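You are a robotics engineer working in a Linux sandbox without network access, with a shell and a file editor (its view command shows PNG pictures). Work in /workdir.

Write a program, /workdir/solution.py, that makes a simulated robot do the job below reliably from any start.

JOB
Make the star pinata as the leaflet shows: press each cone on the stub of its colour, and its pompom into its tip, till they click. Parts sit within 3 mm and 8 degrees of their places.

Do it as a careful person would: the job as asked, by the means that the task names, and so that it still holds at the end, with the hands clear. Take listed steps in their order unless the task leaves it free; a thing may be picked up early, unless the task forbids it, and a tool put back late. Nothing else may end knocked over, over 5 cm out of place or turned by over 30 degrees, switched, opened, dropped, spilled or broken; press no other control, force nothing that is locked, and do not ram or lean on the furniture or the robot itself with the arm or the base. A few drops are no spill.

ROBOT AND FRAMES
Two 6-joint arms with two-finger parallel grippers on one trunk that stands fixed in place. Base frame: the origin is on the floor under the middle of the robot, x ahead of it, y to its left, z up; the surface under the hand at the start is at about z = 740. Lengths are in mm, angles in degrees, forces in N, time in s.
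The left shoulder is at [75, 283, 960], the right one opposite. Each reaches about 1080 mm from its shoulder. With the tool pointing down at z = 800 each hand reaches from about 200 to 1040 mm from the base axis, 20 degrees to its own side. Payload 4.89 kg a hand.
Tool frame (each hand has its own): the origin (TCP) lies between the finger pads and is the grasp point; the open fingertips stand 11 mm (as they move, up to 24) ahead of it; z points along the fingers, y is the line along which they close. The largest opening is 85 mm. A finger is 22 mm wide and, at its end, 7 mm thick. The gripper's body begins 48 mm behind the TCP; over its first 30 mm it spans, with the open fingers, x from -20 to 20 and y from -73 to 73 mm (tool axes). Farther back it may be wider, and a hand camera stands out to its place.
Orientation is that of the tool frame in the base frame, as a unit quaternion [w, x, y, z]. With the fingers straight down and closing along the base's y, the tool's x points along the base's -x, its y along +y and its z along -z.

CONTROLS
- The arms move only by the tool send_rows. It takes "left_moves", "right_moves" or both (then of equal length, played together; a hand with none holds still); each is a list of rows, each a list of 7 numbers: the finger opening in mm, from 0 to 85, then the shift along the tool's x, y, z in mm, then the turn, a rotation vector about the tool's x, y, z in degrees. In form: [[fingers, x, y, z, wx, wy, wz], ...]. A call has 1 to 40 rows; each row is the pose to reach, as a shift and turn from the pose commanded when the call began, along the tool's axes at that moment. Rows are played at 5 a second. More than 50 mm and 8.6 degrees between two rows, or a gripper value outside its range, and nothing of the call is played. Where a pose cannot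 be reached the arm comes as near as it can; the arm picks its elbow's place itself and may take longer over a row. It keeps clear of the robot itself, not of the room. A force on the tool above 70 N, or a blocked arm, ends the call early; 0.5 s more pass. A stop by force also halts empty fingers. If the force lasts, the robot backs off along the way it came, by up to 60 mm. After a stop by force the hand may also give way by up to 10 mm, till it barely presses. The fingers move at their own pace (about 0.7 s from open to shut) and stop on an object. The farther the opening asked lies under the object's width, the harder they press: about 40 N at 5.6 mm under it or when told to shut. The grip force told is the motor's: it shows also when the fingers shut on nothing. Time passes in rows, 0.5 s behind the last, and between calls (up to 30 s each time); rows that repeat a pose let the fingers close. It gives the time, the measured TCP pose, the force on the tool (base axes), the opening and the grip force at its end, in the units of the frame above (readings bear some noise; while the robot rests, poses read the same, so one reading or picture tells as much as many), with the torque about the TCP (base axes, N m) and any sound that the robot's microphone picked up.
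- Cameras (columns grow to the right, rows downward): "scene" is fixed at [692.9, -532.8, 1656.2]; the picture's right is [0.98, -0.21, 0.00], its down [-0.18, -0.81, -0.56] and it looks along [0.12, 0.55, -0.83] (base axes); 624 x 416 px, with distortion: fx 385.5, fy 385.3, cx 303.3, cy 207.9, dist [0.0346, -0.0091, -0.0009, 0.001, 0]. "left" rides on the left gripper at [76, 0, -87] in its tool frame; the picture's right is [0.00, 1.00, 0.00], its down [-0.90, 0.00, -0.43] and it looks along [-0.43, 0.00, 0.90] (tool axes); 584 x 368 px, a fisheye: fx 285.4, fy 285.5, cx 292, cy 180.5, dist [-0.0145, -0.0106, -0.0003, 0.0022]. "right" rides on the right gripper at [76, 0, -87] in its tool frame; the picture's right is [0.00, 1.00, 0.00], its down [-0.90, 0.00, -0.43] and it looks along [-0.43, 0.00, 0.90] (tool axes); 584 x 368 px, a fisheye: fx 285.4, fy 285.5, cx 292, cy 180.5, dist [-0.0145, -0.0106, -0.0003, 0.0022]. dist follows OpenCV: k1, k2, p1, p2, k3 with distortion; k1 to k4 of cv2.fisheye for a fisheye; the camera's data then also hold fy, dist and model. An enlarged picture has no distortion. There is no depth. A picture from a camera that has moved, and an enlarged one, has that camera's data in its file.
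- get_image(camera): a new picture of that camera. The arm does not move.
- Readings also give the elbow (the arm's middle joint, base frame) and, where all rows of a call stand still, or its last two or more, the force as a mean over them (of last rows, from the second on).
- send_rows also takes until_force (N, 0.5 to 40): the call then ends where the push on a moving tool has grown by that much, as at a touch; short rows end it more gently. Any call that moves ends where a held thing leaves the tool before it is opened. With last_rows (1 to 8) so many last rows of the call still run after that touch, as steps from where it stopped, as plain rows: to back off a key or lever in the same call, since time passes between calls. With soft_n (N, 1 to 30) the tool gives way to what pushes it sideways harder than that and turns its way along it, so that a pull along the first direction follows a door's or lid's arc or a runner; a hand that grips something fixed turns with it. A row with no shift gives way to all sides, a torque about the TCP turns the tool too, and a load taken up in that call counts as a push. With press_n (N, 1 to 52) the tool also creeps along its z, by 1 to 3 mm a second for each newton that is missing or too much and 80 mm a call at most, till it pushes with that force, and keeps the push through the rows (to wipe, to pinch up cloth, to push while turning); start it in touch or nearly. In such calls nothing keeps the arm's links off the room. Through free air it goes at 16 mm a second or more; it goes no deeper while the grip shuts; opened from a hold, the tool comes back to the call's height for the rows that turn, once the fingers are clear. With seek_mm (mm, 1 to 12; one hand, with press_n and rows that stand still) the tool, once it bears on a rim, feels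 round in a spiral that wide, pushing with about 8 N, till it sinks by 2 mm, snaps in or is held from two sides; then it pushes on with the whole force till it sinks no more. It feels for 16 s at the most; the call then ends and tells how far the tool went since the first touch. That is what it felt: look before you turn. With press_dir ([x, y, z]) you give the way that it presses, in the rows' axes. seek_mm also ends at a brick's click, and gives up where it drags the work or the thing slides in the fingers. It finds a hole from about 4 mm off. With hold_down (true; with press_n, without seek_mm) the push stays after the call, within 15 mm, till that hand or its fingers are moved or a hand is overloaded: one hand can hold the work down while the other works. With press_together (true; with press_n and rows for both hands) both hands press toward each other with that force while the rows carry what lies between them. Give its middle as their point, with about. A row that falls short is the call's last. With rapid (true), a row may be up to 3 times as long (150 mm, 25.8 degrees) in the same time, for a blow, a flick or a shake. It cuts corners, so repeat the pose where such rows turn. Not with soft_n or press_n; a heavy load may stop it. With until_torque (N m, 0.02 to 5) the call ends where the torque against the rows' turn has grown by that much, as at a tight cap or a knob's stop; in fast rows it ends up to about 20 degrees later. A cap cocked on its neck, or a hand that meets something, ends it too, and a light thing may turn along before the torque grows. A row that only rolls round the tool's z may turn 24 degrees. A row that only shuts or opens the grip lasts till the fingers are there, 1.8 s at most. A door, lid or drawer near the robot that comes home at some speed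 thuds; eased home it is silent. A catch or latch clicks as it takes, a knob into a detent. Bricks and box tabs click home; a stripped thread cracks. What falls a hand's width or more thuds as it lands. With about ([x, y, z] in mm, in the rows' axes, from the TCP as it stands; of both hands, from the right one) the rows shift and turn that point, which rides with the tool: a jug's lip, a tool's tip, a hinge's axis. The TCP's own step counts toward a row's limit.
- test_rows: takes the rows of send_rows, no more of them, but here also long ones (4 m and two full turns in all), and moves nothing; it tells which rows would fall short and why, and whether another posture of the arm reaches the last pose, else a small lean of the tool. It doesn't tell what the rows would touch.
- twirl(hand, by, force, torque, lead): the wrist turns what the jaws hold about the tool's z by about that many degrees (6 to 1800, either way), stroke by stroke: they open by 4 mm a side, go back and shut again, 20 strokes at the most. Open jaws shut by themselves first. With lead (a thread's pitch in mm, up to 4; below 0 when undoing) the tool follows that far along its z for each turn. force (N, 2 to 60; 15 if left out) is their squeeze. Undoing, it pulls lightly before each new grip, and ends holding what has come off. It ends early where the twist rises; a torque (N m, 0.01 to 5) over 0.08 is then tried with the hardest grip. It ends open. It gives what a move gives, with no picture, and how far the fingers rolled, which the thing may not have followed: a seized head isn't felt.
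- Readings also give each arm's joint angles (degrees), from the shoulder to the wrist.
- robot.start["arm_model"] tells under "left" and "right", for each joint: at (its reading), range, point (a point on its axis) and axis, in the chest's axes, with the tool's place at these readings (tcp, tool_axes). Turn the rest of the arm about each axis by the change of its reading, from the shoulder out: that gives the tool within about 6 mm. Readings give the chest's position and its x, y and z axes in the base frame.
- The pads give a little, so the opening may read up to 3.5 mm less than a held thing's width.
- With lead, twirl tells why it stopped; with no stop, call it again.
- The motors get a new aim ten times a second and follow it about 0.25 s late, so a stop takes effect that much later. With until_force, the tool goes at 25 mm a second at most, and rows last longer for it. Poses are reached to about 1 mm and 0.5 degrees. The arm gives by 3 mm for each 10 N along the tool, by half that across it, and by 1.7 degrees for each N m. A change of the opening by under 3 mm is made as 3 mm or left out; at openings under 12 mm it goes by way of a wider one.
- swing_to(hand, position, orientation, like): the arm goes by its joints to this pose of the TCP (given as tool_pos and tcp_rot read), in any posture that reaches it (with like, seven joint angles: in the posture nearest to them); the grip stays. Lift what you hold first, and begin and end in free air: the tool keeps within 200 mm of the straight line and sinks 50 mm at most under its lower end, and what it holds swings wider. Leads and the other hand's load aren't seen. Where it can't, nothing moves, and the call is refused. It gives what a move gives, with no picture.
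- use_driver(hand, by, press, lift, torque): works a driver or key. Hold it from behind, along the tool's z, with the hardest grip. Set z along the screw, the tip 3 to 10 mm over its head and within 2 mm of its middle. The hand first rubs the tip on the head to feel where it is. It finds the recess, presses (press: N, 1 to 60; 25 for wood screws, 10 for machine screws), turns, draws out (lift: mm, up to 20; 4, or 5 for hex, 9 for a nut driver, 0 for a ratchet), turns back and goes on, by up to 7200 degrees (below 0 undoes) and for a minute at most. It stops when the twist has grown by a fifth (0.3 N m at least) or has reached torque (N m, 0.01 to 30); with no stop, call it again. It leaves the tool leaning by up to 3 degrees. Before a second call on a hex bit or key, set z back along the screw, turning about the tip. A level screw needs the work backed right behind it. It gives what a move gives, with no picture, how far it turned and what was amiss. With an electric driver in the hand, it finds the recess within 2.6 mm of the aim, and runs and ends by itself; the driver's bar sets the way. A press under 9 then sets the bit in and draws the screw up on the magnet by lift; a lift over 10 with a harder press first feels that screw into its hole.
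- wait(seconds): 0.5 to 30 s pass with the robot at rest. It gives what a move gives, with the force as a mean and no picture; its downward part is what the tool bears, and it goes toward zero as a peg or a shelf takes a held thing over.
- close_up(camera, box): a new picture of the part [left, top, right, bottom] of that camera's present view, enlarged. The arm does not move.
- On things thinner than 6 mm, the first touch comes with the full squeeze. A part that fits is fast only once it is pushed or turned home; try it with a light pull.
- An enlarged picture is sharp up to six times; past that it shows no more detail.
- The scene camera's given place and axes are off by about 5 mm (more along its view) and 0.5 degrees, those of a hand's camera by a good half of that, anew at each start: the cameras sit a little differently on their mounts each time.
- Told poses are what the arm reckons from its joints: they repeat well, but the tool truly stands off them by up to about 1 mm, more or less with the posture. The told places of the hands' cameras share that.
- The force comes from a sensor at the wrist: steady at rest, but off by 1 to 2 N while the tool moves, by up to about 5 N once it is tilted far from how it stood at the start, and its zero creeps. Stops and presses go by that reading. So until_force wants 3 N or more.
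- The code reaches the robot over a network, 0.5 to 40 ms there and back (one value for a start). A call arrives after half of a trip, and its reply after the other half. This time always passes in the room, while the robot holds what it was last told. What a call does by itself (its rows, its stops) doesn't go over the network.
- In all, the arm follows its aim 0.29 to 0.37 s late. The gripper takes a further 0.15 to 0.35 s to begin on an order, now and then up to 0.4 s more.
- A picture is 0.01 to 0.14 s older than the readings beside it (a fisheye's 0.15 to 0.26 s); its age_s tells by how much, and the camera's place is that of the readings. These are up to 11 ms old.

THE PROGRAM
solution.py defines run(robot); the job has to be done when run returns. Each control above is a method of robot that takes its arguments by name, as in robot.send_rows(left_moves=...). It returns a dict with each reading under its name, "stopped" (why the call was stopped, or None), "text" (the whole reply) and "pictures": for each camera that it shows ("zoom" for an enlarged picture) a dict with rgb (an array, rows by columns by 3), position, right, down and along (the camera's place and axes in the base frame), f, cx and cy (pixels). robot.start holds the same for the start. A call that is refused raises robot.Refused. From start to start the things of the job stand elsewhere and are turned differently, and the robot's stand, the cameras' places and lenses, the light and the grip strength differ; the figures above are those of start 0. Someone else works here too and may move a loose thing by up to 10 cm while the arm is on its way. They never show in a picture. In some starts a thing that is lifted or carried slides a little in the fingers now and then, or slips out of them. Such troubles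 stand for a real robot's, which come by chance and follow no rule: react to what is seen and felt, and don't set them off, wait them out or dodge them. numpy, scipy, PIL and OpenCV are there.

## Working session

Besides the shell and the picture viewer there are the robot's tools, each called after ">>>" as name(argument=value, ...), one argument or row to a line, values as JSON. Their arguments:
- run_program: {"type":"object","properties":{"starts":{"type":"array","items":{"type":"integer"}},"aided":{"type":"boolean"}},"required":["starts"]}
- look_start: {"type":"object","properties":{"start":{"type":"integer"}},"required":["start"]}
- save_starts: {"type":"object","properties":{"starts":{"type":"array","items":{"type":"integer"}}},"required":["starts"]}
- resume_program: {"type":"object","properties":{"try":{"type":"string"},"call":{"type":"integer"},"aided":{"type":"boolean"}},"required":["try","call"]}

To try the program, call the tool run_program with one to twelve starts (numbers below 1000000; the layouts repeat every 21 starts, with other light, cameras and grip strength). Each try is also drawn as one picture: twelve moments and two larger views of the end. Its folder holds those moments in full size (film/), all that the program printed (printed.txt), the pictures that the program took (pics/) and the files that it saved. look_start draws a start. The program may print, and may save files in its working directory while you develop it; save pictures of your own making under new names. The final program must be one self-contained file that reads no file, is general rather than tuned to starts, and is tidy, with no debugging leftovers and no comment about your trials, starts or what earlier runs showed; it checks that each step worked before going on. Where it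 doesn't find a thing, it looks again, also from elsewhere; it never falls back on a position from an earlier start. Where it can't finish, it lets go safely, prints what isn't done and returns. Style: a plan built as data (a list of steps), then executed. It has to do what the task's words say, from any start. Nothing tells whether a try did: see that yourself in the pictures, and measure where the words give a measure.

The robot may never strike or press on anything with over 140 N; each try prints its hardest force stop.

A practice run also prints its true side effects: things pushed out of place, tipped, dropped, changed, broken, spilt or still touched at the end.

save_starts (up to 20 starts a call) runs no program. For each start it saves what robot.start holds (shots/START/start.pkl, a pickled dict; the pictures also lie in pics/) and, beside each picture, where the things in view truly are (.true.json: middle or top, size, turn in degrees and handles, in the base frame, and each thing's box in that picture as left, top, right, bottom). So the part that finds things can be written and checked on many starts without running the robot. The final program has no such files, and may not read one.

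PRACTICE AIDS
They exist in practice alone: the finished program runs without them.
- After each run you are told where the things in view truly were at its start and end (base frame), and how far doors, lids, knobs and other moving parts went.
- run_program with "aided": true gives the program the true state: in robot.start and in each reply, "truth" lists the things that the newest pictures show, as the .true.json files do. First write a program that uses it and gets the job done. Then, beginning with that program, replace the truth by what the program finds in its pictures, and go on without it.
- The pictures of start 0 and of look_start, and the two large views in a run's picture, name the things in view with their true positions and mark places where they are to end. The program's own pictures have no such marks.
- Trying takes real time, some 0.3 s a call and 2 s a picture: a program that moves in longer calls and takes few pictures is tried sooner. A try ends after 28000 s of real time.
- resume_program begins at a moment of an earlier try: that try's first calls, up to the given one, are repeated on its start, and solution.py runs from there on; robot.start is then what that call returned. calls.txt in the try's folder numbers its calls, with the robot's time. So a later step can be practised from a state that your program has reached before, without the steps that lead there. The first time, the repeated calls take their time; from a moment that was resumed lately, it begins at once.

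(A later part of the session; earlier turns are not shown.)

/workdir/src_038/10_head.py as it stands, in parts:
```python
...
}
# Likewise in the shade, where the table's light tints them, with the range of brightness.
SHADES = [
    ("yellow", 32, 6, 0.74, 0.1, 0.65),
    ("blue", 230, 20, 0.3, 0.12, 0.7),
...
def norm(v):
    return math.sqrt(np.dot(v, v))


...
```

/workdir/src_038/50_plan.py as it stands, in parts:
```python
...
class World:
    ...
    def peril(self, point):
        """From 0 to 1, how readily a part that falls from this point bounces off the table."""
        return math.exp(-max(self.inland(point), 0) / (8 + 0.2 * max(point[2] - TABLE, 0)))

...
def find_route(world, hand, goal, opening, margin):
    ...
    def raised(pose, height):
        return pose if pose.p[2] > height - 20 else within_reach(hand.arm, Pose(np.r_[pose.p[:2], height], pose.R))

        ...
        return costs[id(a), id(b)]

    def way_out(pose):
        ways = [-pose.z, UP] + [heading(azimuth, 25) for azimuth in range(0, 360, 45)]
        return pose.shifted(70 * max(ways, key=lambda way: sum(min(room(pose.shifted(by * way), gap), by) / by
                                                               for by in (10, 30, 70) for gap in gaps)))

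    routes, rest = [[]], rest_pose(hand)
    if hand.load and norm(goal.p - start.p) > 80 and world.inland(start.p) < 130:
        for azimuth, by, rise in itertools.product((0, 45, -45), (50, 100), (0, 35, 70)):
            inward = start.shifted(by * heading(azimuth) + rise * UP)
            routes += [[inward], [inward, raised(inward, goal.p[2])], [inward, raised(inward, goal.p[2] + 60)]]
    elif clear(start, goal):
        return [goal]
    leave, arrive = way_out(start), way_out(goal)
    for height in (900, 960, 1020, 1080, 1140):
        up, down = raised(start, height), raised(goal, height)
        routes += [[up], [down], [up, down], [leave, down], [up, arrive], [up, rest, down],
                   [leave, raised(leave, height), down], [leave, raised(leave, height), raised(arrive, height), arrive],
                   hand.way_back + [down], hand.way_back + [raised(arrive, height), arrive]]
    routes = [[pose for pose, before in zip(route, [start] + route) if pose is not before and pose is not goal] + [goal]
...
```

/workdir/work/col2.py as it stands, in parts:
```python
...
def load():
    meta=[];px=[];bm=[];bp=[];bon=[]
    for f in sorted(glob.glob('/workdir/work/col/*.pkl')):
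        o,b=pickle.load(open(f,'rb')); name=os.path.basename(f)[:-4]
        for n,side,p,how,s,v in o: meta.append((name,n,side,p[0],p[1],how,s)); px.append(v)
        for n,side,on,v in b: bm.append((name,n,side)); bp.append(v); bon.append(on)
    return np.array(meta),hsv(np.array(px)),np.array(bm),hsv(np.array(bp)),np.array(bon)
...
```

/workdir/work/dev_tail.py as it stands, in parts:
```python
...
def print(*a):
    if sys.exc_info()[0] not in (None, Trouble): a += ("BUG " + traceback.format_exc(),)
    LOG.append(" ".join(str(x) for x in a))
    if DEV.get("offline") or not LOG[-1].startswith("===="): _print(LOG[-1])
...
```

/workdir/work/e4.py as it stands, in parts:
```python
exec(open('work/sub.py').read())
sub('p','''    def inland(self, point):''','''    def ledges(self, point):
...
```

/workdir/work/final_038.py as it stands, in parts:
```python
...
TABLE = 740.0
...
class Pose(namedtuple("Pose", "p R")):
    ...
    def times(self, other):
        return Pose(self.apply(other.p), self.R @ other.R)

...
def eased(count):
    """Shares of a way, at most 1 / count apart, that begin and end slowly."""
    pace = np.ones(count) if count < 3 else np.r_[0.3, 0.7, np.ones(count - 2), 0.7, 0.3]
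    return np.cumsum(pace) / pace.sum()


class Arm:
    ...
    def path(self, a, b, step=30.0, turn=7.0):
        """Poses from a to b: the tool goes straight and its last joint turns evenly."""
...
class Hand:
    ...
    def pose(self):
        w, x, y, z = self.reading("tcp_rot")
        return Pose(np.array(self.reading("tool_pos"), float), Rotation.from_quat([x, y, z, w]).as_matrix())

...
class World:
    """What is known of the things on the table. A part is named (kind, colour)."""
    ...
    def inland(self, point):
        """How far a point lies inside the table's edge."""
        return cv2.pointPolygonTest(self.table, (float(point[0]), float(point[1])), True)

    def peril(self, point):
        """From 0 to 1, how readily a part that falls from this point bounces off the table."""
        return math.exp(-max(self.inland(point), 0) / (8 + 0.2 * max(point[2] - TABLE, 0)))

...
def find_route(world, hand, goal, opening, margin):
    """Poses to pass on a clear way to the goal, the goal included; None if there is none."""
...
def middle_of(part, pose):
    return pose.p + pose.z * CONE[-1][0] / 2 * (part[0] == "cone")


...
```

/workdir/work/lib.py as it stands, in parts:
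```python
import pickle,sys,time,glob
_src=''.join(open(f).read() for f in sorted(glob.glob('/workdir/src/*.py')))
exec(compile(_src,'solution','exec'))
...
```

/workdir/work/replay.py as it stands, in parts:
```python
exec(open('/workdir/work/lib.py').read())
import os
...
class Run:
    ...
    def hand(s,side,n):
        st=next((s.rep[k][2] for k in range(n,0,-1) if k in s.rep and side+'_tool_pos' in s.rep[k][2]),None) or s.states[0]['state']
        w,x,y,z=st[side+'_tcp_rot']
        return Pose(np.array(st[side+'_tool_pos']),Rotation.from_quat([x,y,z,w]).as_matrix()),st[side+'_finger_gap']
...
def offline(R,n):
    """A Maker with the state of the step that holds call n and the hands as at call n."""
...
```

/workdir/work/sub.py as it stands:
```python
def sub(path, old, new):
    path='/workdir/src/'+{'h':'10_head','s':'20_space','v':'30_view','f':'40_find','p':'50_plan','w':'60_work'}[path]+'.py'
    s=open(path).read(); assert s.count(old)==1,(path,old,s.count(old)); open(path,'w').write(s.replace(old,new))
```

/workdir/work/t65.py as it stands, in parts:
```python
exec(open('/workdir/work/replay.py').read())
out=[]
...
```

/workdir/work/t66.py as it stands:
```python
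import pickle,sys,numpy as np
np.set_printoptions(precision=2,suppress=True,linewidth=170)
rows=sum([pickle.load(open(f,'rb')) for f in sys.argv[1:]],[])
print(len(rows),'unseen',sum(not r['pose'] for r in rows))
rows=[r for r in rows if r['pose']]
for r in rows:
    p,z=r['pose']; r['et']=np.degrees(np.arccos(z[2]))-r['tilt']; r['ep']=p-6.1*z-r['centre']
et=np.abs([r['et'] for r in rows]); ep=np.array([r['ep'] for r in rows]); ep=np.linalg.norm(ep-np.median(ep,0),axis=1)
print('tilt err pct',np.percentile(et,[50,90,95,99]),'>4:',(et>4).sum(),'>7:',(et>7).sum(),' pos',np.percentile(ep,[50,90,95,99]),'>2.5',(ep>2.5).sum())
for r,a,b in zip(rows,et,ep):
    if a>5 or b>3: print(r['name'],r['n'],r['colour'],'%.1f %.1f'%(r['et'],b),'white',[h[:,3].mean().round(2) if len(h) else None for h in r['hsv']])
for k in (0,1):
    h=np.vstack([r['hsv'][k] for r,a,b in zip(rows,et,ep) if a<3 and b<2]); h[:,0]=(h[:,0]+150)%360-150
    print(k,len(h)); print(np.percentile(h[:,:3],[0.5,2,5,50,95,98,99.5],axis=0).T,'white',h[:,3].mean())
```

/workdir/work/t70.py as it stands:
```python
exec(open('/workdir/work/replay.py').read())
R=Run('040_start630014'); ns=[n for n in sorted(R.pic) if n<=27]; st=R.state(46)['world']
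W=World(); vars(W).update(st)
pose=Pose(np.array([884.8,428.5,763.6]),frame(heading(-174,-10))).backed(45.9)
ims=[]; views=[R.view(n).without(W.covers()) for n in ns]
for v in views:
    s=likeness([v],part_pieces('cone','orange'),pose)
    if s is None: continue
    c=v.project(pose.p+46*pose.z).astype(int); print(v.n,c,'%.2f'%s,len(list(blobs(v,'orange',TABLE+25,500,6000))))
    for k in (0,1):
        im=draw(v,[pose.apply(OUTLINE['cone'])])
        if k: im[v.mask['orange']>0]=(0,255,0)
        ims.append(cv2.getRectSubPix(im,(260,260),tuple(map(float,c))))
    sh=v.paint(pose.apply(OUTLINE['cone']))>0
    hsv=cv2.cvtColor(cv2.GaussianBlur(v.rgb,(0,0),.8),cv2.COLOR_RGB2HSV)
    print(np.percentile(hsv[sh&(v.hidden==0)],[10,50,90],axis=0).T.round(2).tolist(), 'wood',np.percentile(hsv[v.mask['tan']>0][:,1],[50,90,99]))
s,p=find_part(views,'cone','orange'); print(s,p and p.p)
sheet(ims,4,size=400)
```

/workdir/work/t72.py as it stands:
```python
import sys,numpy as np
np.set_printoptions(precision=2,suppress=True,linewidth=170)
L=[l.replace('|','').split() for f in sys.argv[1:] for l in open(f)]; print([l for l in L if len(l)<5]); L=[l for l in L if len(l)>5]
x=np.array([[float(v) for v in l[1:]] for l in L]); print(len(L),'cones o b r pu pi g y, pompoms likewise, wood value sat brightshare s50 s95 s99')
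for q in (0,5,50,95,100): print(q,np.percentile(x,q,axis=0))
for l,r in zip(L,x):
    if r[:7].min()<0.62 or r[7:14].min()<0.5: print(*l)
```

```bash
cd /workdir && cat src/40_find.py
```

```text
# ------------------------------------------------------------------ finding things

WORK_AREA = ((520.0, -760.0), (1120.0, 760.0))  # what the arms can reach of the table's level


def blobs(view, colour, level, least, most):
    """Middles, on the given level, of the colour's patches that measure least to most mm2."""
    _, _, stats, middles = cv2.connectedComponentsWithStats(view.mask[colour] * (view.hidden == 0).astype(np.uint8))
    for area, pixel in zip(stats[1:, cv2.CC_STAT_AREA], middles[1:]):
        point = view.on_level(pixel, level)
        inside = (point[:2] > WORK_AREA[0]).all() and (point[:2] < WORK_AREA[1]).all()
        if inside and least < area / view.scale(point) ** 2 < most:
            yield pixel


def find_pot(views, fitted):
    """The pot's pose, from the colours of its stubs or cones; None if it isn't in the views."""
    height, out = TABLE + POT_HEIGHT, {colour: 100.0 if ("cone", colour) in fitted else 66.0 for colour in COLOURS}
    yaws = np.radians(np.arange(0, 360, 5.0))
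    offsets = np.array(list(itertools.product(np.arange(-24, 25, 4.0), repeat=2)))
    best, best_score = None, 0.5
    for view in views:
        for pixel in blobs(view, TOP, height + out[TOP], 600, 9000):
            middles = np.c_[view.on_level(pixel, height + out[TOP])[:2] + offsets, np.full(len(offsets), height)]
            score, count = 0.0, 1.0
            for colour in COLOURS:
                for x, y, z in stub_pose(colour, out[colour]).apply(revolve([(0, 9.0)], 4)):
                    turned = np.c_[x * np.cos(yaws) - y * np.sin(yaws), x * np.sin(yaws) + y * np.cos(yaws), z + 0 * yaws]
                    for other in views:
                        pixels = other.project(middles[:, None] + turned)
                        shown = other.sample(other.hidden, pixels, 1) == 0
                        score, count = score + shown * other.sample(other.mask[colour], pixels), count + shown
            score = score / np.maximum(count, 20)
            if score.max() > best_score:
                i, j = np.unravel_index(np.argmax(score), score.shape)
                best, best_score = pot_pose(*middles[i, :2], math.degrees(yaws[j])), score.max()
    if best is None:
        return None
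    return slid(best, fit_outlines(views, [pot_pieces(fitted)], lambda x: [slid(best, x)], [8, 8, 8], (9, 5, 2.5, 1.2)))


def pot_likeness(view, pot, fitted):
    """How well a view shows the pot's nearer stubs or cones at this pose: 0 to 1."""
    scores = []
    for colour in COLOURS:
        seat = pot.times(stub_pose(colour, SEAT["cone"]))
        if seat.z @ unit(view.camera.p - pot.p) > 0.1:
            body, *seams = part_pieces("cone", colour) if ("cone", colour) in fitted else [Piece(STUB, colour)]
            scores.append(likeness([view], [Piece(np.vstack([body.points, STUB]), colour)] + seams, seat))
    scores = sorted(score for score in scores if score is not None)
    return float(np.mean(scores[len(scores) // 2:])) if scores else 0.0


def refit_pot(view, pot, fitted):
    """How like the pot a view is at the best pose near the given one, and that pose."""
    fits = []
    for turn in (0, -8, 8):
        start = slid(upright(pot), [0, 0, turn])
        pose = slid(start, fit_outlines([view], [pot_pieces(fitted)], lambda x: [slid(start, x)], [5, 5, 5], (7, 3, 1.5)))
        fits.append((pot_likeness(view, pose, fitted), pose))
        if fits[-1][0] > 0.85:
            break
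    return max(fits, key=lambda fit: fit[0])


def fit_cameras(views, pot):
    """The pot's pose and each hand camera's mounting error, from views of the bare pot."""
    def errors(x):
        return {"left": x[3:9], "right": x[9:]}

    def place(x):
        for view in views:
            view.correct(errors(x)[view.side])
        return [slid(pot, x)]

    x = fit_outlines(views, [pot_pieces([])], place, [10, 10, 10] + [4, 4, 4, 0.4, 0.4, 0.4] * 2, (8, 4, 2, 1, 1))
    return place(x)[0], errors(x)


def guesses(view, kind, colour):
    """Poses that a part may have if it makes one of the view's patches of its colour."""
    if kind == "pompom":
        for pixel in blobs(view, colour, TABLE + BALL_FLAT, 200, 1500):
            for lift in (0.0, BOARDS[kind][1]):
                yield Pose(view.on_level(pixel, TABLE + BALL_FLAT + lift), np.eye(3))
        return
    for pixel in blobs(view, colour, TABLE + 25, 500, 6000):
        yield Pose(view.on_level(pixel, TABLE + 45) - 38 * UP, np.eye(3))
        for azimuth in range(0, 360, 15):
            yield Pose(view.on_level(pixel, TABLE + 21), frame(heading(azimuth, -7))).backed(48)


def rough_pieces(kind, colour):
    """What can be found of a part before its axis is known."""
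    return part_pieces(kind if kind == "cone" else "ball", colour)


def refit(views, kind, colour, pose, reaches):
    """The pose near the given one at which a cone or a pompom's ball fits the pictures best."""
    rise = 6.0 if len(views) > 1 else 3.0 if kind == "cone" else 1.0
    lean = 1e-3 if kind == "pompom" else 1.5 if angle(pose.z, UP) < 8 else 10.0
    x = fit_outlines(views, [rough_pieces(kind, colour)], lambda x: [nudged(pose, x)], [6, 6, rise, lean, lean], reaches)
    return nudged(pose, x)


def find_part(views, kind, colour, prior=None):
    """The pose of a loose part and how like it the pictures are there (a pompom's axis stays open)."""
    def rated(poses):
        scores = [likeness(views, rough_pieces(kind, colour), pose) or 0.0 for pose in poses]
        return [(scores[i], poses[i]) for i in np.argsort(scores)[::-1] if scores[i] > 0.2]

    poses = [pose for view in views for pose in guesses(view, kind, colour)]
    tries = [pose for _, pose in rated(poses)[:3]] + [pose for _, pose in rated([prior] if prior else [])]
    fits = rated([refit(views, kind, colour, pose, (9, 5, 2.5, 1.5)) for pose in tries])
    return fits[0] if fits else (0.0, None)


def fringe_lines(view, centre, colour):
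    """Normals, line directions and weights of the slits and tiers seen on a pompom's ball."""
    scale = view.scale(centre)
    grey = cv2.GaussianBlur(np.log(view.rgb.max(2) + 0.03), (0, 0), max(0.6, 0.1 * scale))
    gx, gy = cv2.Scharr(grey, -1, 1, 0), cv2.Scharr(grey, -1, 0, 1)
    tensor = cv2.GaussianBlur(np.dstack([gx * gx - gy * gy, 2 * gx * gy, gx * gx + gy * gy]), (0, 0), max(0.8, 0.3 * scale))
    normals = DIRECTIONS[DIRECTIONS @ unit(view.camera.p - centre) > 0.42]
    points = centre + normals * (BALL + FRINGE) / 2
    shown = view.sees(points) & (view.sample(cv2.erode(view.mask[colour], np.ones((5, 5))), view.project(points)) > 0)
    if shown.sum() < 30:
        return np.zeros((0, 7))
    normals, pixels = normals[shown], view.project(points[shown])
    a, b, power = view.sample(tensor, pixels).T + 1e-9
    turn = 0.5 * np.arctan2(b, a)
    lines = np.cross(np.cross(view.rays(pixels), view.rays(pixels + np.c_[-np.sin(turn), np.cos(turn)])), normals)
    weight = (a * a + b * b) / power ** 2 * np.minimum(np.sqrt(power / np.median(power)), 2)
    return np.c_[normals, lines / np.linalg.norm(lines, axis=1, keepdims=True), weight]


def fringe_score(axes, lines):
    """How well the fringe runs along the meridians and parallels about each axis (at most 1)."""
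    u, v = axes @ lines[:, 3:6].T, axes @ np.cross(lines[:, :3], lines[:, 3:6]).T
    return (2 * ((u * u - v * v) / (u * u + v * v + 1e-3)) ** 2 - 1) @ lines[:, 6] / (lines[:, 6].sum() + 1e-9)


def peg_score(view, centre, colour, axes):
    """Evidence in one view for a wooden peg that points against each of the axes."""
    spine = centre - axes[:, None] * np.linspace(BALL_FLAT + 1.5, PEG_END - 2.5, 9)[None, :, None]
    sight = spine - view.camera.p
    sight /= np.linalg.norm(sight, axis=2, keepdims=True)
    across = np.cross(sight, axes[:, None])
    breadth = np.linalg.norm(across, axis=2)
    across /= breadth[..., None] + 1e-9
    depth = ((spine - centre) * sight).sum(2)
    clear = np.linalg.norm(spine - centre - depth[..., None] * sight, axis=2) > FRINGE + 0.5
    shown = (clear | (depth < 0)) & (view.sample(view.hidden, view.project(spine), 1) == 0)
    grey = np.log(view.rgb + 0.04)
    steps = []
    for side in (across, -across):
        inner, middle, outer, beyond = (view.sample(grey, view.project(spine + side * (PEG_RADIUS + out)))
                                        for out in (-1.6, -0.55, 0.55, 1.6))
        steps.append(np.linalg.norm(middle - outer, axis=2)
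                     - 0.35 * np.linalg.norm(outer - beyond, axis=2) - 0.1 * np.linalg.norm(inner - middle, axis=2))
    first, second = np.clip(np.array(steps) / 0.2, 0, 1)
    tan, tinted = (view.sample(view.mask[name], view.project(spine)) > 0 for name in ("tan", colour))
    evidence = np.where(clear, (0.3 * (first + second) + np.minimum(first, second) - 0.5) * breadth, 0.5 - 1.2 * (tinted & tan))
    evidence -= 1.2 * ~tan
    bare = shown & clear  # a peg is evenly shaded along its length
    streaks = np.linalg.norm(np.diff(view.sample(grey, view.project(spine)), axis=1), axis=2) * bare[:, 1:] * bare[:, :-1]
    return (evidence * shown).mean(1) - np.clip(streaks.max(1) - 0.15, 0, 0.3)


def find_axis(views, centre, colour, plausible):
    """A pompom's axis from its fringe and its peg; plausible(axes) rates axes beforehand."""
    lines, coarse = np.vstack([fringe_lines(view, centre, colour) for view in views]), DIRECTIONS[::2]

    def pegs(axes):
        return sum(peg_score(view, centre, colour, axes) for view in views)

    rating = fringe_score(coarse, lines[::2]) + plausible(coarse)
    seeds = [coarse[np.argmax(rating + pegs(coarse))]]
    for _ in range(3):
        seeds.append(coarse[np.argmax(rating)])
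        rating[coarse @ seeds[-1] > 0.93] = -np.inf
    fan = np.array([unit([x, y, 1]) for x, y in itertools.product(np.tan(np.radians(np.arange(-14, 14.1, 1.4))), repeat=2)])
    axes = np.vstack([fan @ frame(seed).T for seed in seeds])
    return axes[np.argmax(fringe_score(axes, lines) + plausible(axes) + pegs(axes))]


def resting_axes(centre):
    """Rates a resting pompom's axes: the peg can't reach into the table; mostly it lies on it or stands."""
    def plausible(axes):
        tip = centre[2] - PEG_END * axes[:, 2]
        return 0.15 * (np.abs(tip - TABLE - 2) < 3) - 2.0 * (tip < TABLE - 3) - 0.3 * (tip > centre[2] + 14)
    return plausible


def resting_pompom(views, colour, centre, ground):
    """The pose of a loose pompom whose ball has been found above the given level."""
    sight = unit(sum(unit(view.camera.p - centre) for view in views))
    grounded = centre[2] - BALL_FLAT - ground < 8
    centre = centre + grounded * sight * (ground + BALL_FLAT - centre[2]) / sight[2]
    pose = Pose(centre, frame(find_axis(views, centre, colour, resting_axes(centre))))
    spread = [2, 2, 0.2 if grounded else 2, 4, 4]
    pose = nudged(pose, fit_outlines(views, [part_pieces("pompom", colour)], lambda x: [nudged(pose, x)], spread, (2, 1.5, 1)))
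    return Pose(pose.p, np.eye(3)) if angle(pose.z, UP) < 12 else pose


def ball_score(view, centres, colour, by_hand=1.0):
    """How well a pompom's ball at each of the centres explains where a view shows its colour (at most 0).

    Colour that is missing where a hand may be counts with the given weight.
    """
    ring, score = revolve([(0, 1.0)], 36) @ frame(view.camera.p - centres[0]).T, 0.0
    for radius in (9.0, 11.0, 12.5, 15.8, 17.5, 19.5):
        pixels = view.project(centres[:, None] + radius * ring)
        tinted = view.sample(view.mask[colour], pixels) > 0
        wrong = ~tinted * np.where(view.sample(view.hands, pixels), by_hand, 1.0) if radius < BALL else tinted
        score -= (wrong * (view.sample(view.hidden, pixels, 1) == 0)).mean(1)
    return score


def slipped_pompom(views, colour, pose, tool):
    """A held pompom's rough pose: the own camera tells where it lies in the picture, the other one how deep."""
    own, other = views

    def plausible(axes):
        return 0.5 * (axes @ pose.z - 1) - 2.0 * (axes @ pose.z < 0.3)

    sight, steps = frame(pose.p - own.camera.p), np.arange(-9, 9.1, 0.5)
    offsets = np.array(list(itertools.product(steps, steps, [0])))
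    centres = pose.p + offsets @ sight.T
    score = ball_score(own, centres, colour) - (offsets ** 2).sum(1) / 2000 - ((centres - tool.p) @ tool.R[:, 1] / 5) ** 2
    centre = centres[score > score.max() - 0.03].mean(0)
    centres = centre + np.outer(steps, unit(centre - own.camera.p))
    rating = 2 * ball_score(other, centres, colour, 0.3) - (steps / 14) ** 2
    axis = find_axis([own], centre, colour, plausible)
    axes = np.array([spin(unit(cross(sight[:, 2], axis)) * turn) @ axis for turn in range(-30, 31, 2)])
    lines = np.vstack([fringe_lines(view, centres[np.argmax(rating)], colour) for view in views])
    score = rating[:, None] + [peg_score(other, each, colour, axes) for each in centres]
    score += fringe_score(axes, lines) + plausible(axes) + peg_score(own, centre, colour, axes)
    i, j = np.unravel_index(np.argmax(score), score.shape)
    return Pose(centres[i], spin(swing(pose.z, axes[j])) @ pose.R)


def slipped_cone(views, colour, pose, tool):
    """A held cone's rough pose: it may have slid or turned between the fingers."""
    pads, options = tool.p + 12 * tool.z, []
    for turn, x, z in itertools.product(range(-32, 33, 8), (-7, 0, 7), (-7, 0, 7)):
        R = spin(tool.R[:, 1] * turn)
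        slipped = Pose(pads + R @ (pose.p - pads) + tool.R @ [x, 0, z], R @ pose.R)
        score = likeness(views, part_pieces("cone", colour), slipped) or 0.0
        options.append((score - abs(turn) / 600 - math.hypot(x, z) / 300, slipped))
    return max(options, key=lambda option: option[0])[1]


def align(views, part, pose, pot, fitted):
    """The pot's pose behind a part. The arms don't quite agree on where things are: a second camera is set right."""
    first, *others = views
    eyes, beyond = [view.camera for view in others], first.without([pose.apply(OUTLINE[part[0]])])

    def place(x):
        for view, eye in zip(others, eyes):
            view.camera = eye.shifted(x[3:])
        return [slid(pot, x)]

    return place(fit_outlines([beyond, *others], [pot_pieces(fitted)], place, [4, 4, 3, 0.7, 0.7, 0.7], (4, 2, 1.2)))[0]


def fit_joint(views, part, pose, pot, fitted):
    """The poses of a part and of the pot that is to take it, from aligned pictures by one hand or by each."""
    eyes, (body, *marks) = [view.camera for view in views], part_pieces(*part)

    def place(x):
        for view, eye in zip(views[1:], eyes[1:]):
            view.camera = eye.shifted(x[12:])
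        moved = nudged(pose, x)
        return [moved, Pose(pot.p + x[5:8], spin(x[8:11]) @ pot.R), Pose(moved.p, moved.R * (1 + x[11]))]

    size, reaches = (1e-4, (7, 4, 2, 1.2)) if part[0] == "cone" else (0.05, (2, 1.5, 1, 1))  # a fringe has no sure size
    spread = [4, 4, 4, 6, 6] + [4, 4, 1, 1, 1, 3] + [size] + [0.7] * 3
    return place(fit_outlines(views, [marks, pot_pieces(fitted), [body]], place, spread, reaches))[:2]


def find_held(views, part, pose, tool, pot, fitted):
    """The poses of a part that is held before its joint and of the pot; None unless both hands' pictures show them."""
    kind, colour = part
    pot, taker = align(views, part, pose, pot, fitted), stub_pose(colour, SEAT["cone"]).apply(TAKER[kind])
    apart = [view.without([pot.apply(taker)]) for view in views]
    spike, best, best_score = [piece for piece in pot_pieces(fitted) if piece.colour == colour], None, 0.55
    slipped = (slipped_cone if kind == "cone" else slipped_pompom)(apart, colour, pose, tool)
    for rough in [pose] * (kind == "cone") + [slipped]:
        copies = [copy.copy(view) for view in views]
        poses = fit_joint(copies, part, rough, pot, fitted)
        scores = [likeness([view], part_pieces(*part), poses[0]) or 0.0 for view in copies]
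        if kind == "pompom":  # from the side a finger hides the ball, but the peg has to show
            scores[1] = copies[1].sees(poses[0].apply(PEG[:40])).mean()
        beyond = [view.without([poses[0].apply(OUTLINE[kind])]) for view in copies]
        met = max(likeness([view], [Piece(taker, colour)] + spike, poses[1]) or 0.0 for view in beyond)
        if met > 0.7 and min(scores) > 0.38 and np.mean(scores) > best_score:
            best, best_score = poses, np.mean(scores)
    return best


def top_view(view, low, high, level, step):
    """The pixels of a level grid (rows along x, columns along y) and which of them are in sight."""
    x, y = np.meshgrid(np.arange(low[0], high[0], step), np.arange(low[1], high[1], step), indexing="ij")
    pixels = view.project(np.dstack([x, y, np.full_like(x, level)]))
    return pixels, view.sample(view.hidden, pixels, 1) == 0


def find_board(views, kind, near):
    """The pose of a board's top about a place: it is a little yellower than the table and has sharp edges."""
    (side, thickness), step = BOARDS[kind], 2.0
    low, level = near[:2] - 290, TABLE + thickness
    tint, sharp, count = 0.0, 0.0, 1e-3
    for view in views:
        pixels, shown = top_view(view, low, low + 580, level, step)
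        wood = shown & (view.sample(cv2.erode(view.mask["wood"], np.ones((3, 3))), pixels) > 0)
        if wood.sum() < 2000:
            continue
        red, green, blue = cv2.split(cv2.GaussianBlur(view.sample(view.rgb, pixels), (0, 0), 0.7))
        yellow = (green - blue) / np.maximum(red - blue, 0.02)
        grey = np.log(green + 0.03)
        detail = grey - cv2.GaussianBlur(grey, (0, 0), 1.5)
        slopes = np.dstack([cv2.Sobel(detail, -1, 0, 1), cv2.Sobel(detail, -1, 1, 0)])
        tint = tint + wood * np.clip((yellow - np.median(yellow[wood])) / 0.1, -0.6, 1.2)
        sharp = sharp + wood[..., None] * slopes / 0.12
        count = count + wood
    if np.ndim(count) == 0:
        return None
    tint, sharp = tint / count, sharp / count[..., None]
    x, y = np.meshgrid(*[np.arange(-90, 91) * step] * 2, indexing="ij")
    best, best_score = None, 0.15
    for yaw in np.arange(0, 90, 1.5):
        ahead, left = heading(yaw)[:2], heading(yaw + 90)[:2]
        u, v = np.abs(x * ahead[0] + y * ahead[1]), np.abs(x * left[0] + y * left[1])
        out = np.maximum(u, v) - side / 2
        band = np.clip(-out / step, -1, 1) * (np.abs(out) < 20)
        score = cv2.filter2D(tint, -1, band / (band > 0).sum(), borderType=cv2.BORDER_CONSTANT)
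        for normal, part in ((ahead, u >= v), (left, u < v)):
            line = np.clip(1 - np.abs(out) / step, 0, 1) * part
            score += cv2.filter2D(np.minimum(np.abs(sharp @ normal), 1), -1, 0.35 * line / line.sum(),
                                  borderType=cv2.BORDER_CONSTANT)
        if score.max() > best_score:
            middle = low + step * np.array(np.unravel_index(np.argmax(score), score.shape))
            best, best_score = Pose(np.r_[middle, level], spin([0, 0, yaw])), score.max()
    return best


def largest_patch(views, name, low, high, closing):
    """The convex outline (x, y) of the largest patch of a colour on the table's level."""
    step, found = 4.0, False
    for view in views:
        pixels, shown = top_view(view, low, high, TABLE, step)
        patch = (shown & (view.sample(view.mask[name], pixels) > 0)).astype(np.uint8)
        found = found | (cv2.morphologyEx(patch, cv2.MORPH_OPEN, np.ones((closing, closing))) > 0)
    count, labels, stats, _ = cv2.connectedComponentsWithStats(found.astype(np.uint8))
    if count < 2 or stats[1:, cv2.CC_STAT_AREA].max() < 400:
        return None
    cells = np.argwhere(labels == 1 + np.argmax(stats[1:, cv2.CC_STAT_AREA]))
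    return cv2.convexHull((cells * step + low).astype(np.float32))


def find_table(views):
    return largest_patch(views, "wood", np.array([400.0, -1000.0]), (1200.0, 1000.0), 6)


def find_leaflet(views):
    """The leaning leaflet as a box (pose, half sizes), from its lower edge on the table."""
    outline = largest_patch(views, "white", np.array([850.0, -600.0]), (1300.0, 700.0), 3)
    if outline is None:
        return None
    corners = cv2.approxPolyDP(outline, 10, True)[:, 0].astype(float)
    sides = [(a, b) for a, b in zip(corners, np.roll(corners, -1, 0))
             if abs((b - a)[1]) > abs((b - a)[0]) and min(a[0], b[0]) < corners[:, 0].min() + 30]
    if not sides:
        return None
    first, second = sorted(max(sides, key=lambda side: norm(side[1] - side[0])), key=lambda corner: corner[0])
    width, height, lean = LEAFLET
    along = np.r_[unit(second - first), 0.0]
    upward = heading(azimuth_of(along) - math.copysign(90, along[1]), 90 - lean)
    middle = np.r_[first, TABLE] + along * width / 2 + upward * height / 2
    return Pose(middle, frame(upward, along)), np.array([width / 2 + 15, 12.0, height / 2 + 10])
```

```bash
cd /workdir && python - <<'EOF'
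exec(open('work/sub.py').read())
sub('h','''# Likewise in the shade, where the table's light tints them, with the range of brightness.
SHADES = [
''','''# Likewise in glare, which pales them, and in the shade, where the table's light tints them, with the range of brightness.
SHADES = [
    ("orange", 24, 12, 0.5, 0.88, 1.1),
''')
EOF
cp work/sA.txt work/sA_038.txt; cp work/sB.txt work/sB_038.txt
python work/t70.py; (timeout 570 python work/t71.py 0 > work/sA.txt & timeout 570 python work/t71.py 1 > work/sB.txt; wait); python work/t72.py work/sA.txt work/sB.txt
```

```text
3 [470 270] 0.89 1
[[18.99, 22.91, 26.64], [0.19, 0.61, 0.78], [0.75, 0.98, 1.0]] wood [0.41 0.46 0.69]
5 [311 269] 0.77 1
[[22.87, 28.07, 34.47], [0.12, 0.55, 0.69], [0.92, 0.99, 1.0]] wood [0.4  0.45 0.63]
11 [406 225] 0.79 1
[[21.56, 28.04, 33.26], [0.12, 0.56, 0.75], [0.91, 0.99, 1.0]] wood [0.4  0.46 0.64]
13 [373 322] 0.83 1
[[18.68, 21.01, 23.45], [0.23, 0.6, 0.73], [0.79, 0.98, 1.0]] wood [0.42 0.48 0.7 ]
21 [528 308] 0.85 2
[[17.75, 21.4, 26.79], [0.21, 0.62, 0.78], [0.64, 0.98, 1.0]] wood [0.41 0.48 0.72]
23 [210 305] 0.67 1
[[21.65, 28.37, 35.17], [0.15, 0.52, 0.77], [0.9, 0.99, 1.0]] wood [0.39 0.43 0.6 ]
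25 [524 311] 0.83 2
[[17.36, 21.22, 25.02], [0.25, 0.62, 0.8], [0.57, 0.91, 0.95]] wood [0.41 0.48 0.75]
0.8009540315450323 [929.44 432.26 773.75]
[['/workdir/runs/036_start49', 'nopot']]
102 cones o b r pu pi g y, pompoms likewise, wood value sat brightshare s50 s95 s99
0 [0.7  0.74 0.67 0.7  0.59 0.71 0.67 0.57 0.62 0.59 0.52 0.61 0.57 0.65 0.51 0.28 0.   0.   0.   0.  ]
5 [0.73 0.76 0.74 0.75 0.74 0.79 0.72 0.65 0.66 0.7  0.54 0.68 0.65 0.7  0.55 0.31 0.   0.   0.   0.  ]
50 [0.85 0.88 0.87 0.85 0.9  0.93 0.87 0.81 0.81 0.85 0.74 0.8  0.82 0.83 0.63 0.4  0.   0.   0.   0.  ]
95 [0.93 0.93 0.94 0.9  0.94 0.96 0.94 0.91 0.9  0.94 0.83 0.9  0.92 0.93 0.74 0.46 0.16 0.39 0.44 0.51]
100 [0.94 0.94 0.95 0.92 0.95 0.97 0.95 0.92 0.92 0.96 0.85 0.93 0.94 0.95 0.8  0.49 0.27 0.47 0.52 0.6 ]
035_start82 0.73 0.87 0.92 0.86 0.59 0.80 0.80 0.78 0.85 0.85 0.73 0.77 0.79 0.72 0.70 0.29 0.15 0.24 0.30 0.35
037_start82 0.74 0.87 0.92 0.87 0.61 0.81 0.80 0.79 0.86 0.84 0.72 0.75 0.78 0.70 0.70 0.28 0.14 0.24 0.30 0.35
```

```bash
cd /workdir && diff -r src src_038; md5sum solution.py; ls work/*.pkl; for d in runs/03[2-7]_start* runs/040_start*; do [ -f $d/notes.pkl ] && echo -n "$(basename $d) "; done; echo
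```

```text
diff -r src/10_head.py src_038/10_head.py
51c51
< # Likewise in glare, which pales them, and in the shade, where the table's light tints them, with the range of brightness.
---
> # Likewise in the shade, where the table's light tints them, with the range of brightness.
53d52
<     ("orange", 24, 12, 0.5, 0.88, 1.1),
10a4036284182d641f54503e719dad35  solution.py
work/cal0.pkl
work/hA0.pkl
work/hA1.pkl
work/hB0.pkl
work/hB1.pkl
work/hist0.pkl
work/hist1.pkl
work/y0.pkl
work/y1.pkl
032_start0 032_start1 032_start13 032_start14 032_start15 032_start16 032_start17 032_start18 032_start3 032_start4 032_start6 032_start7 033_start21 033_start23 033_start26 033_start28 033_start29 033_start30 033_start31 033_start32 033_start33 033_start35 033_start38 033_start40 034_start22 034_start24 034_start25 034_start27 034_start34 034_start36 034_start37 034_start39 034_start44 034_start47 034_start59 034_start61 037_start43 037_start45 037_start46 037_start48 037_start49 037_start55 037_start57 037_start58 037_start60 037_start65 037_start68 037_start82 040_start21019 040_start420012 040_start630014 
```

```bash
cd /workdir && A="037_start82 040_start630014 032_start15 034_start34 040_start21019" && B="034_start59 037_start57 037_start43 040_start420012 037_start45" 
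(timeout 280 python work/t65.py work/gA0.pkl $A & timeout 280 python work/t65.py work/gA1.pkl $B; wait); echo NEW; python work/t66.py work/gA0.pkl work/gA1.pkl | head -12
sed "s#/workdir/src/\*#/workdir/src_038/*#" work/lib.py > work/lib038.py; sed "s#work/lib.py#work/lib038.py#" work/replay.py > work/replay038.py; sed "s#work/replay.py#work/replay038.py#" work/t65.py > work/t65o.py
(timeout 280 python work/t65o.py work/gB0.pkl $A & timeout 280 python work/t65o.py work/gB1.pkl $B; wait); echo OLD; python work/t66.py work/gB0.pkl work/gB1.pkl | head -12
```

```text
NEW
181 unseen 1
tilt err pct [ 0.97  4.99 43.97 80.9 ] >4: 19 >7: 18  pos [ 1.21  2.99 12.65 13.42] >2.5 21
034_start59 500 purple -35.5 12.5 white [None, np.float32(0.0)]
034_start59 503 purple -77.7 13.6 white [None, np.float32(0.0)]
034_start59 506 purple -93.0 13.4 white [None, np.float32(0.0)]
034_start59 510 purple -23.1 13.0 white [None, np.float32(0.0)]
034_start59 513 purple -34.0 13.2 white [None, np.float32(0.0)]
034_start59 517 purple -28.8 11.9 white [np.float32(0.0), np.float32(0.0)]
034_start59 522 purple -60.0 12.7 white [None, np.float32(0.0)]
034_start59 525 purple -101.3 11.4 white [None, np.float32(0.0)]
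034_start59 551 purple -43.8 13.4 white [None, np.float32(0.0)]
034_start59 554 purple -29.7 12.2 white [None, np.float32(0.0)]
OLD
181 unseen 1
tilt err pct [ 0.98  4.99 43.97 80.9 ] >4: 19 >7: 18  pos [ 1.21  2.99 12.65 13.42] >2.5 21
034_start59 500 purple -35.5 12.5 white [None, np.float32(0.0)]
034_start59 503 purple -77.7 13.6 white [None, np.float32(0.0)]
034_start59 506 purple -93.0 13.4 white [None, np.float32(0.0)]
034_start59 510 purple -23.1 13.0 white [None, np.float32(0.0)]
034_start59 513 purple -34.0 13.2 white [None, np.float32(0.0)]
034_start59 517 purple -28.8 11.9 white [np.float32(0.0), np.float32(0.0)]
034_start59 522 purple -60.0 12.7 white [None, np.float32(0.0)]
034_start59 525 purple -101.3 11.4 white [None, np.float32(0.0)]
034_start59 551 purple -43.8 13.4 white [None, np.float32(0.0)]
034_start59 554 purple -29.7 12.2 white [None, np.float32(0.0)]
```

```bash
cd /workdir && cat > work/t75.py <<'EOF'
exec(open('/workdir/work/replay.py').read())
def mk_peril(a,b): return lambda self,point: math.exp(-max(self.inland(point),0)/(a+b*max(point[2]-TABLE,0)))
OLD,NEW=mk_peril(8,.2),World.peril
old={}; exec(open('/workdir/work/final_038.py').read(),old)
def stats(W,h,route):
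    n=0; hz=0; hn=0
    for a,b in zip([h.pose]+route,route):
        at,c=h.arm.path(a,b,42.,7.5)
        for t in eased(c):
            P=at(t); m=middle_of(h.load[0],P.times(h.load[1])); hz+=OLD(W,m); hn+=mk_peril(20,.2)(W,m); n+=1
    return n,hz,hn
T=[]
for d in sorted(sum([glob.glob(f'/workdir/runs/{g}_start*') for g in sys.argv[1:]],[])):
    R=Run(os.path.basename(d)); notes={n:w for k,n,w in R.notes if k=='world'}
    for n in sorted(notes):
        for side in ('left','right'):
            if n-1 in notes and n-2 in notes and notes[n]['loads'][side] and notes[n-1]['loads'][side] and not notes[n-2]['loads'][side] and n in R.rep and side+'_moves' in R.rep[n][1]:
                k=n
                while k+1 in notes and k+1 in R.rep and side+'_moves' in R.rep[k+1][1] and not R.rep[k+1][1].get('until_force'): k+=1
                if any(R.rep[j][2]['stopped'] for j in range(n,k+1)): continue
                m=offline(R,n-1); w=notes[n]; W=m.world; W.pot,W.fitted,W.loose=w['pot'],w['fitted'],w['loose']; W.table=R.states[-1]['world']['table']
                h=m.rig.hands[side]; h.load=w['loads'][side]; h.way_back=[]
                goal,_=R.hand(side,k)
                World.peril=OLD; t0=time.process_time(); r0=old['find_route'](W,h,goal,h.gap,15.); t1=time.process_time()
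                World.peril=NEW; r1=find_route(W,h,goal,h.gap,15.); t2=time.process_time()
                if r0 and r1:
                    a,b=stats(W,h,r0),stats(W,h,r1); T.append([*a,*b,t1-t0,t2-t1])
                    if a[2]>2.5 or abs(a[2]-b[2])>.5 or t2-t1>1.5: print(os.path.basename(d)[4:],n,*h.load[0],h.pose.p.round(),'in %.0f'%W.inland(h.pose.p),'old %d %.2f %.2f new %d %.2f %.2f'%(*a,*b),*[p.p.round() for p in r1],'%.1fs'%(t2-t1),flush=True)
                elif bool(r0)!=bool(r1): print(d,n,'DIFFER',bool(r0),bool(r1))
T=np.array(T); print(len(T),T.mean(0).round(2))
EOF
python - <<'EOF'
exec(open('work/sub.py').read())
sub('p','''        """From 0 to 1, how readily a part that falls from this point bounces off the table."""
        return math.exp(-max(self.inland(point), 0) / (8 + 0.2 * max(point[2] - TABLE, 0)))''','''        """From 0 to 1, how readily a part that falls from this point bounces or rolls off the table."""
        return math.exp(-max(self.inland(point), 0) / (20 + 0.2 * max(point[2] - TABLE, 0)))''')
EOF
timeout 560 python work/t75.py 040 037 | cut -c1-200
```

```text
start43 261 cone yellow [640. 310. 813.] in 37 old 45 3.29 5.33 new 45 3.29 5.33 [740. 310. 813.] [ 740.  310. 1019.] [756.  13. 959.] 0.6s
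start45 271 cone yellow [750. 230. 820.] in 98 old 34 1.87 3.02 new 35 1.87 3.01 [850. 230. 820.] [ 850.  230. 1018.] [742.  -4. 958.] 0.5s
start45 570 pompom yellow [ 730. -213.  810.] in 78 old 25 1.80 2.65 new 25 1.80 2.65 [ 830. -213.  810.] [ 830. -213. 1032.] [ 734.   35. 1032.] 0.4s
start46 254 cone yellow [650. 288. 813.] in 49 old 31 2.39 3.89 new 31 2.39 3.89 [721. 359. 813.] [ 721.  359. 1022.] [760.  30. 962.] 0.4s
start49 495 pompom purple [ 706. -294.  810.] in 106 old 41 1.53 2.95 new 41 1.53 2.95 [ 806. -294.  845.] [674. -33. 928.] 0.2s
start55 272 cone yellow [687. 307. 817.] in 87 old 44 1.95 3.38 new 45 1.95 3.36 [787. 307. 817.] [ 787.  307. 1018.] [758.  64. 958.] 0.6s
start57 282 cone yellow [700. 101. 813.] in 100 old 40 2.12 3.52 new 40 2.12 3.52 [770. 171. 813.] [ 770.  171. 1020.] [747. -74. 960.] 0.4s
start57 553 pompom yellow [ 736. -305.  833.] in 134 old 27 2.08 3.29 new 27 2.08 3.29 [ 736. -305.  960.] [ 735.  -20. 1039.] 0.1s
start60 594 pompom yellow [ 738. -377.  811.] in 131 old 28 1.60 2.76 new 28 1.60 2.76 [ 737. -377.  881.] [ 733.   70. 1028.] 0.1s
start65 133 cone green [684. 411. 819.] in 84 old 17 0.42 1.24 new 22 0.22 0.73 [784. 411. 854.] [734.  60. 899.] 0.2s
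start65 719 pompom yellow [ 737. -417.  810.] in 137 old 30 1.57 2.76 new 30 1.57 2.76 [ 735. -413.  880.] [ 740.   32. 1026.] 0.1s
start68 273 cone yellow [720. 461. 812.] in 79 old 31 1.97 3.43 new 31 1.97 3.43 [ 746.  -66. 1020.] [746. -66. 959.] 0.6s
start68 610 pompom yellow [ 738. -518.  810.] in 130 old 32 1.81 3.15 new 32 1.81 3.15 [ 736. -514.  879.] [ 741.  -50. 1027.] 0.1s
start82 279 cone yellow [699. 199. 810.] in 47 old 30 2.34 3.70 new 30 2.34 3.70 [799. 199. 810.] [ 799.  199. 1017.] [743. -29. 957.] 0.4s
start21019 285 cone yellow [700. 196. 813.] in 55 old 29 1.95 3.16 new 29 1.95 3.16 [800. 196. 813.] [ 800.  196. 1020.] [740. -37. 960.] 0.4s
start21019 322 pompom orange [ 781. -245.  832.] in 134 old 23 1.35 2.55 new 23 1.35 2.55 [ 722. -175.  922.] 0.0s
start420012 266 cone yellow [768. 283. 818.] in 167 old 30 1.61 2.73 new 33 1.96 3.21 [ 768.  283. 1020.] [755.  48. 960.] 0.2s
238 [19.77  0.49  1.03 20.    0.49  1.02  0.12  0.12]
```

```bash
cd /workdir && python - <<'EOF'
exec(open('work/sub.py').read())
sub('p','''            routes += [[inward], [inward, raised(inward, goal.p[2])], [inward, raised(inward, goal.p[2] + 60)]]
''','''            routes += [[inward]] + [[inward, raised(inward, goal.p[2] + over)] for over in (0, 25, 60)]
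''')
sub('p','''    if hand.load and norm(goal.p - start.p) > 80 and world.inland(start.p) < 130:
''','''    if hand.load and norm(goal.p - start.p) > 80 and world.peril(np.r_[start.p[:2], goal.p[2]]) > 0.08:
''')
EOF
sed -i 's/if a\[2\]>2.5 or abs(a\[2\]-b\[2\])>.5 or t2-t1>1.5/if abs(a[2]-b[2])>.25 or t2-t1>1.5/' work/t75.py
timeout 560 python work/t75.py 040 037 | cut -c1-200
```

```text
start43 299 pompom orange [ 732. -197.  833.] in 132 old 25 0.60 1.50 new 30 0.35 0.86 [ 832. -197.  833.] [ 721. -125.  921.] 0.2s
start43 533 pompom yellow [ 736. -254.  833.] in 136 old 23 1.27 2.20 new 26 0.72 1.29 [ 836. -254.  903.] [ 749.   62. 1038.] 0.3s
start46 254 cone yellow [650. 288. 813.] in 49 old 31 2.39 3.89 new 31 2.02 3.50 [721. 359. 813.] [721. 359. 987.] [760.  30. 962.] 0.4s
start46 293 pompom orange [ 731. -196.  832.] in 131 old 23 0.55 1.37 new 28 0.32 0.80 [ 831. -196.  832.] [ 721. -124.  922.] 0.2s
start46 479 pompom pink [ 718. -419.  810.] in 118 old 11 0.31 0.75 new 14 0.19 0.46 [ 789. -348.  810.] [ 718. -101.  929.] 0.2s
start46 562 pompom yellow [ 736. -255.  833.] in 136 old 23 1.33 2.29 new 26 0.76 1.34 [ 836. -255.  903.] [ 744.   65. 1037.] 0.3s
start48 318 pompom orange [ 732. -297.  832.] in 134 old 21 0.44 1.13 new 26 0.26 0.67 [ 832. -297.  832.] [ 720. -224.  923.] 0.2s
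start49 605 pompom green [ 731. -226.  832.] in 131 old 13 0.86 1.58 new 18 0.59 1.07 [ 831. -226.  832.] [666. -48. 916.] 0.2s
start55 573 pompom green [ 730. -276.  832.] in 130 old 20 0.73 1.60 new 25 0.45 0.98 [ 830. -276.  832.] [698. -83. 923.] 0.2s
start57 553 pompom yellow [ 736. -305.  833.] in 134 old 27 2.08 3.29 new 26 0.99 1.71 [ 807. -376.  903.] [ 735.  -20. 1039.] 0.4s
start58 60 cone orange [692. 293. 826.] in 96 old 25 0.05 0.35 new 24 0.41 1.23 [692. 293. 900.] [803. 532. 873.] [800. 536. 803.] 0.2s
start58 109 cone blue [716. 352. 837.] in 120 old 24 0.42 1.24 new 29 0.25 0.77 [816. 352. 872.] [734.  89. 895.] 0.2s
start60 582 pompom yellow [ 682. -160.  811.] in 82 old 20 0.02 0.23 new 17 0.20 0.87 [ 722. -355.  863.] [ 736. -374.  797.] 0.1s
start60 594 pompom yellow [ 738. -377.  811.] in 131 old 28 1.60 2.76 new 31 0.89 1.63 [ 838. -377.  846.] [ 733.   70. 1028.] 0.2s
start65 133 cone green [684. 411. 819.] in 84 old 17 0.42 1.24 new 22 0.22 0.73 [784. 411. 854.] [734.  60. 899.] 0.2s
start65 318 pompom orange [ 685. -220.  810.] in 85 old 27 0.03 0.34 new 24 0.35 1.38 [ 724. -457.  867.] [ 724. -458.  797.] 0.1s
start65 719 pompom yellow [ 737. -417.  810.] in 137 old 30 1.57 2.76 new 33 0.84 1.57 [ 837. -417.  845.] [ 740.   32. 1026.] 0.2s
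start68 610 pompom yellow [ 738. -518.  810.] in 130 old 32 1.81 3.15 new 35 0.96 1.78 [ 838. -518.  844.] [ 741.  -50. 1027.] 0.2s
start82 96 cone blue [817. 332. 825.] in 165 old 26 0.84 2.01 new 28 0.64 1.60 [862. 287. 854.] [862. 287. 900.] [798. 475. 900.] [798. 475. 802.] 0.2s
start82 279 cone yellow [699. 199. 810.] in 47 old 30 2.34 3.70 new 30 2.04 3.37 [799. 199. 810.] [799. 199. 982.] [743. -29. 957.] 0.4s
start21019 96 cone blue [818. 332. 824.] in 172 old 23 0.77 1.92 new 26 1.07 2.25 [ 818.  332. 1020.] [759. 495. 802.] 0.2s
start21019 148 cone green [776. 391. 836.] in 129 old 25 0.53 1.18 new 23 1.38 2.66 [776. 391. 900.] [731.  70. 894.] 0.1s
start21019 322 pompom orange [ 781. -245.  832.] in 134 old 23 1.35 2.55 new 28 0.87 1.63 [ 881. -245.  832.] [ 722. -175.  922.] 0.2s
start420012 87 cone blue [728. 444. 818.] in 125 old 35 0.54 1.68 new 40 0.39 1.21 [798. 373. 853.] [735. 140. 893.] 0.2s
start420012 266 cone yellow [768. 283. 818.] in 167 old 30 1.61 2.73 new 33 1.96 3.21 [ 768.  283. 1020.] [755.  48. 960.] 0.2s
start420012 303 pompom orange [ 686. -162.  810.] in 86 old 16 0.01 0.16 new 13 0.10 0.49 [ 739. -384.  868.] [ 739. -384.  798.] 0.1s
start630014 282 cone pink [706. 390. 821.] in 102 old 12 0.27 0.78 new 17 0.17 0.52 [806. 390. 856.] [735. 100. 901.] 0.2s
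238 [19.77  0.49  1.03 20.13  0.47  0.99  0.12  0.14]
```

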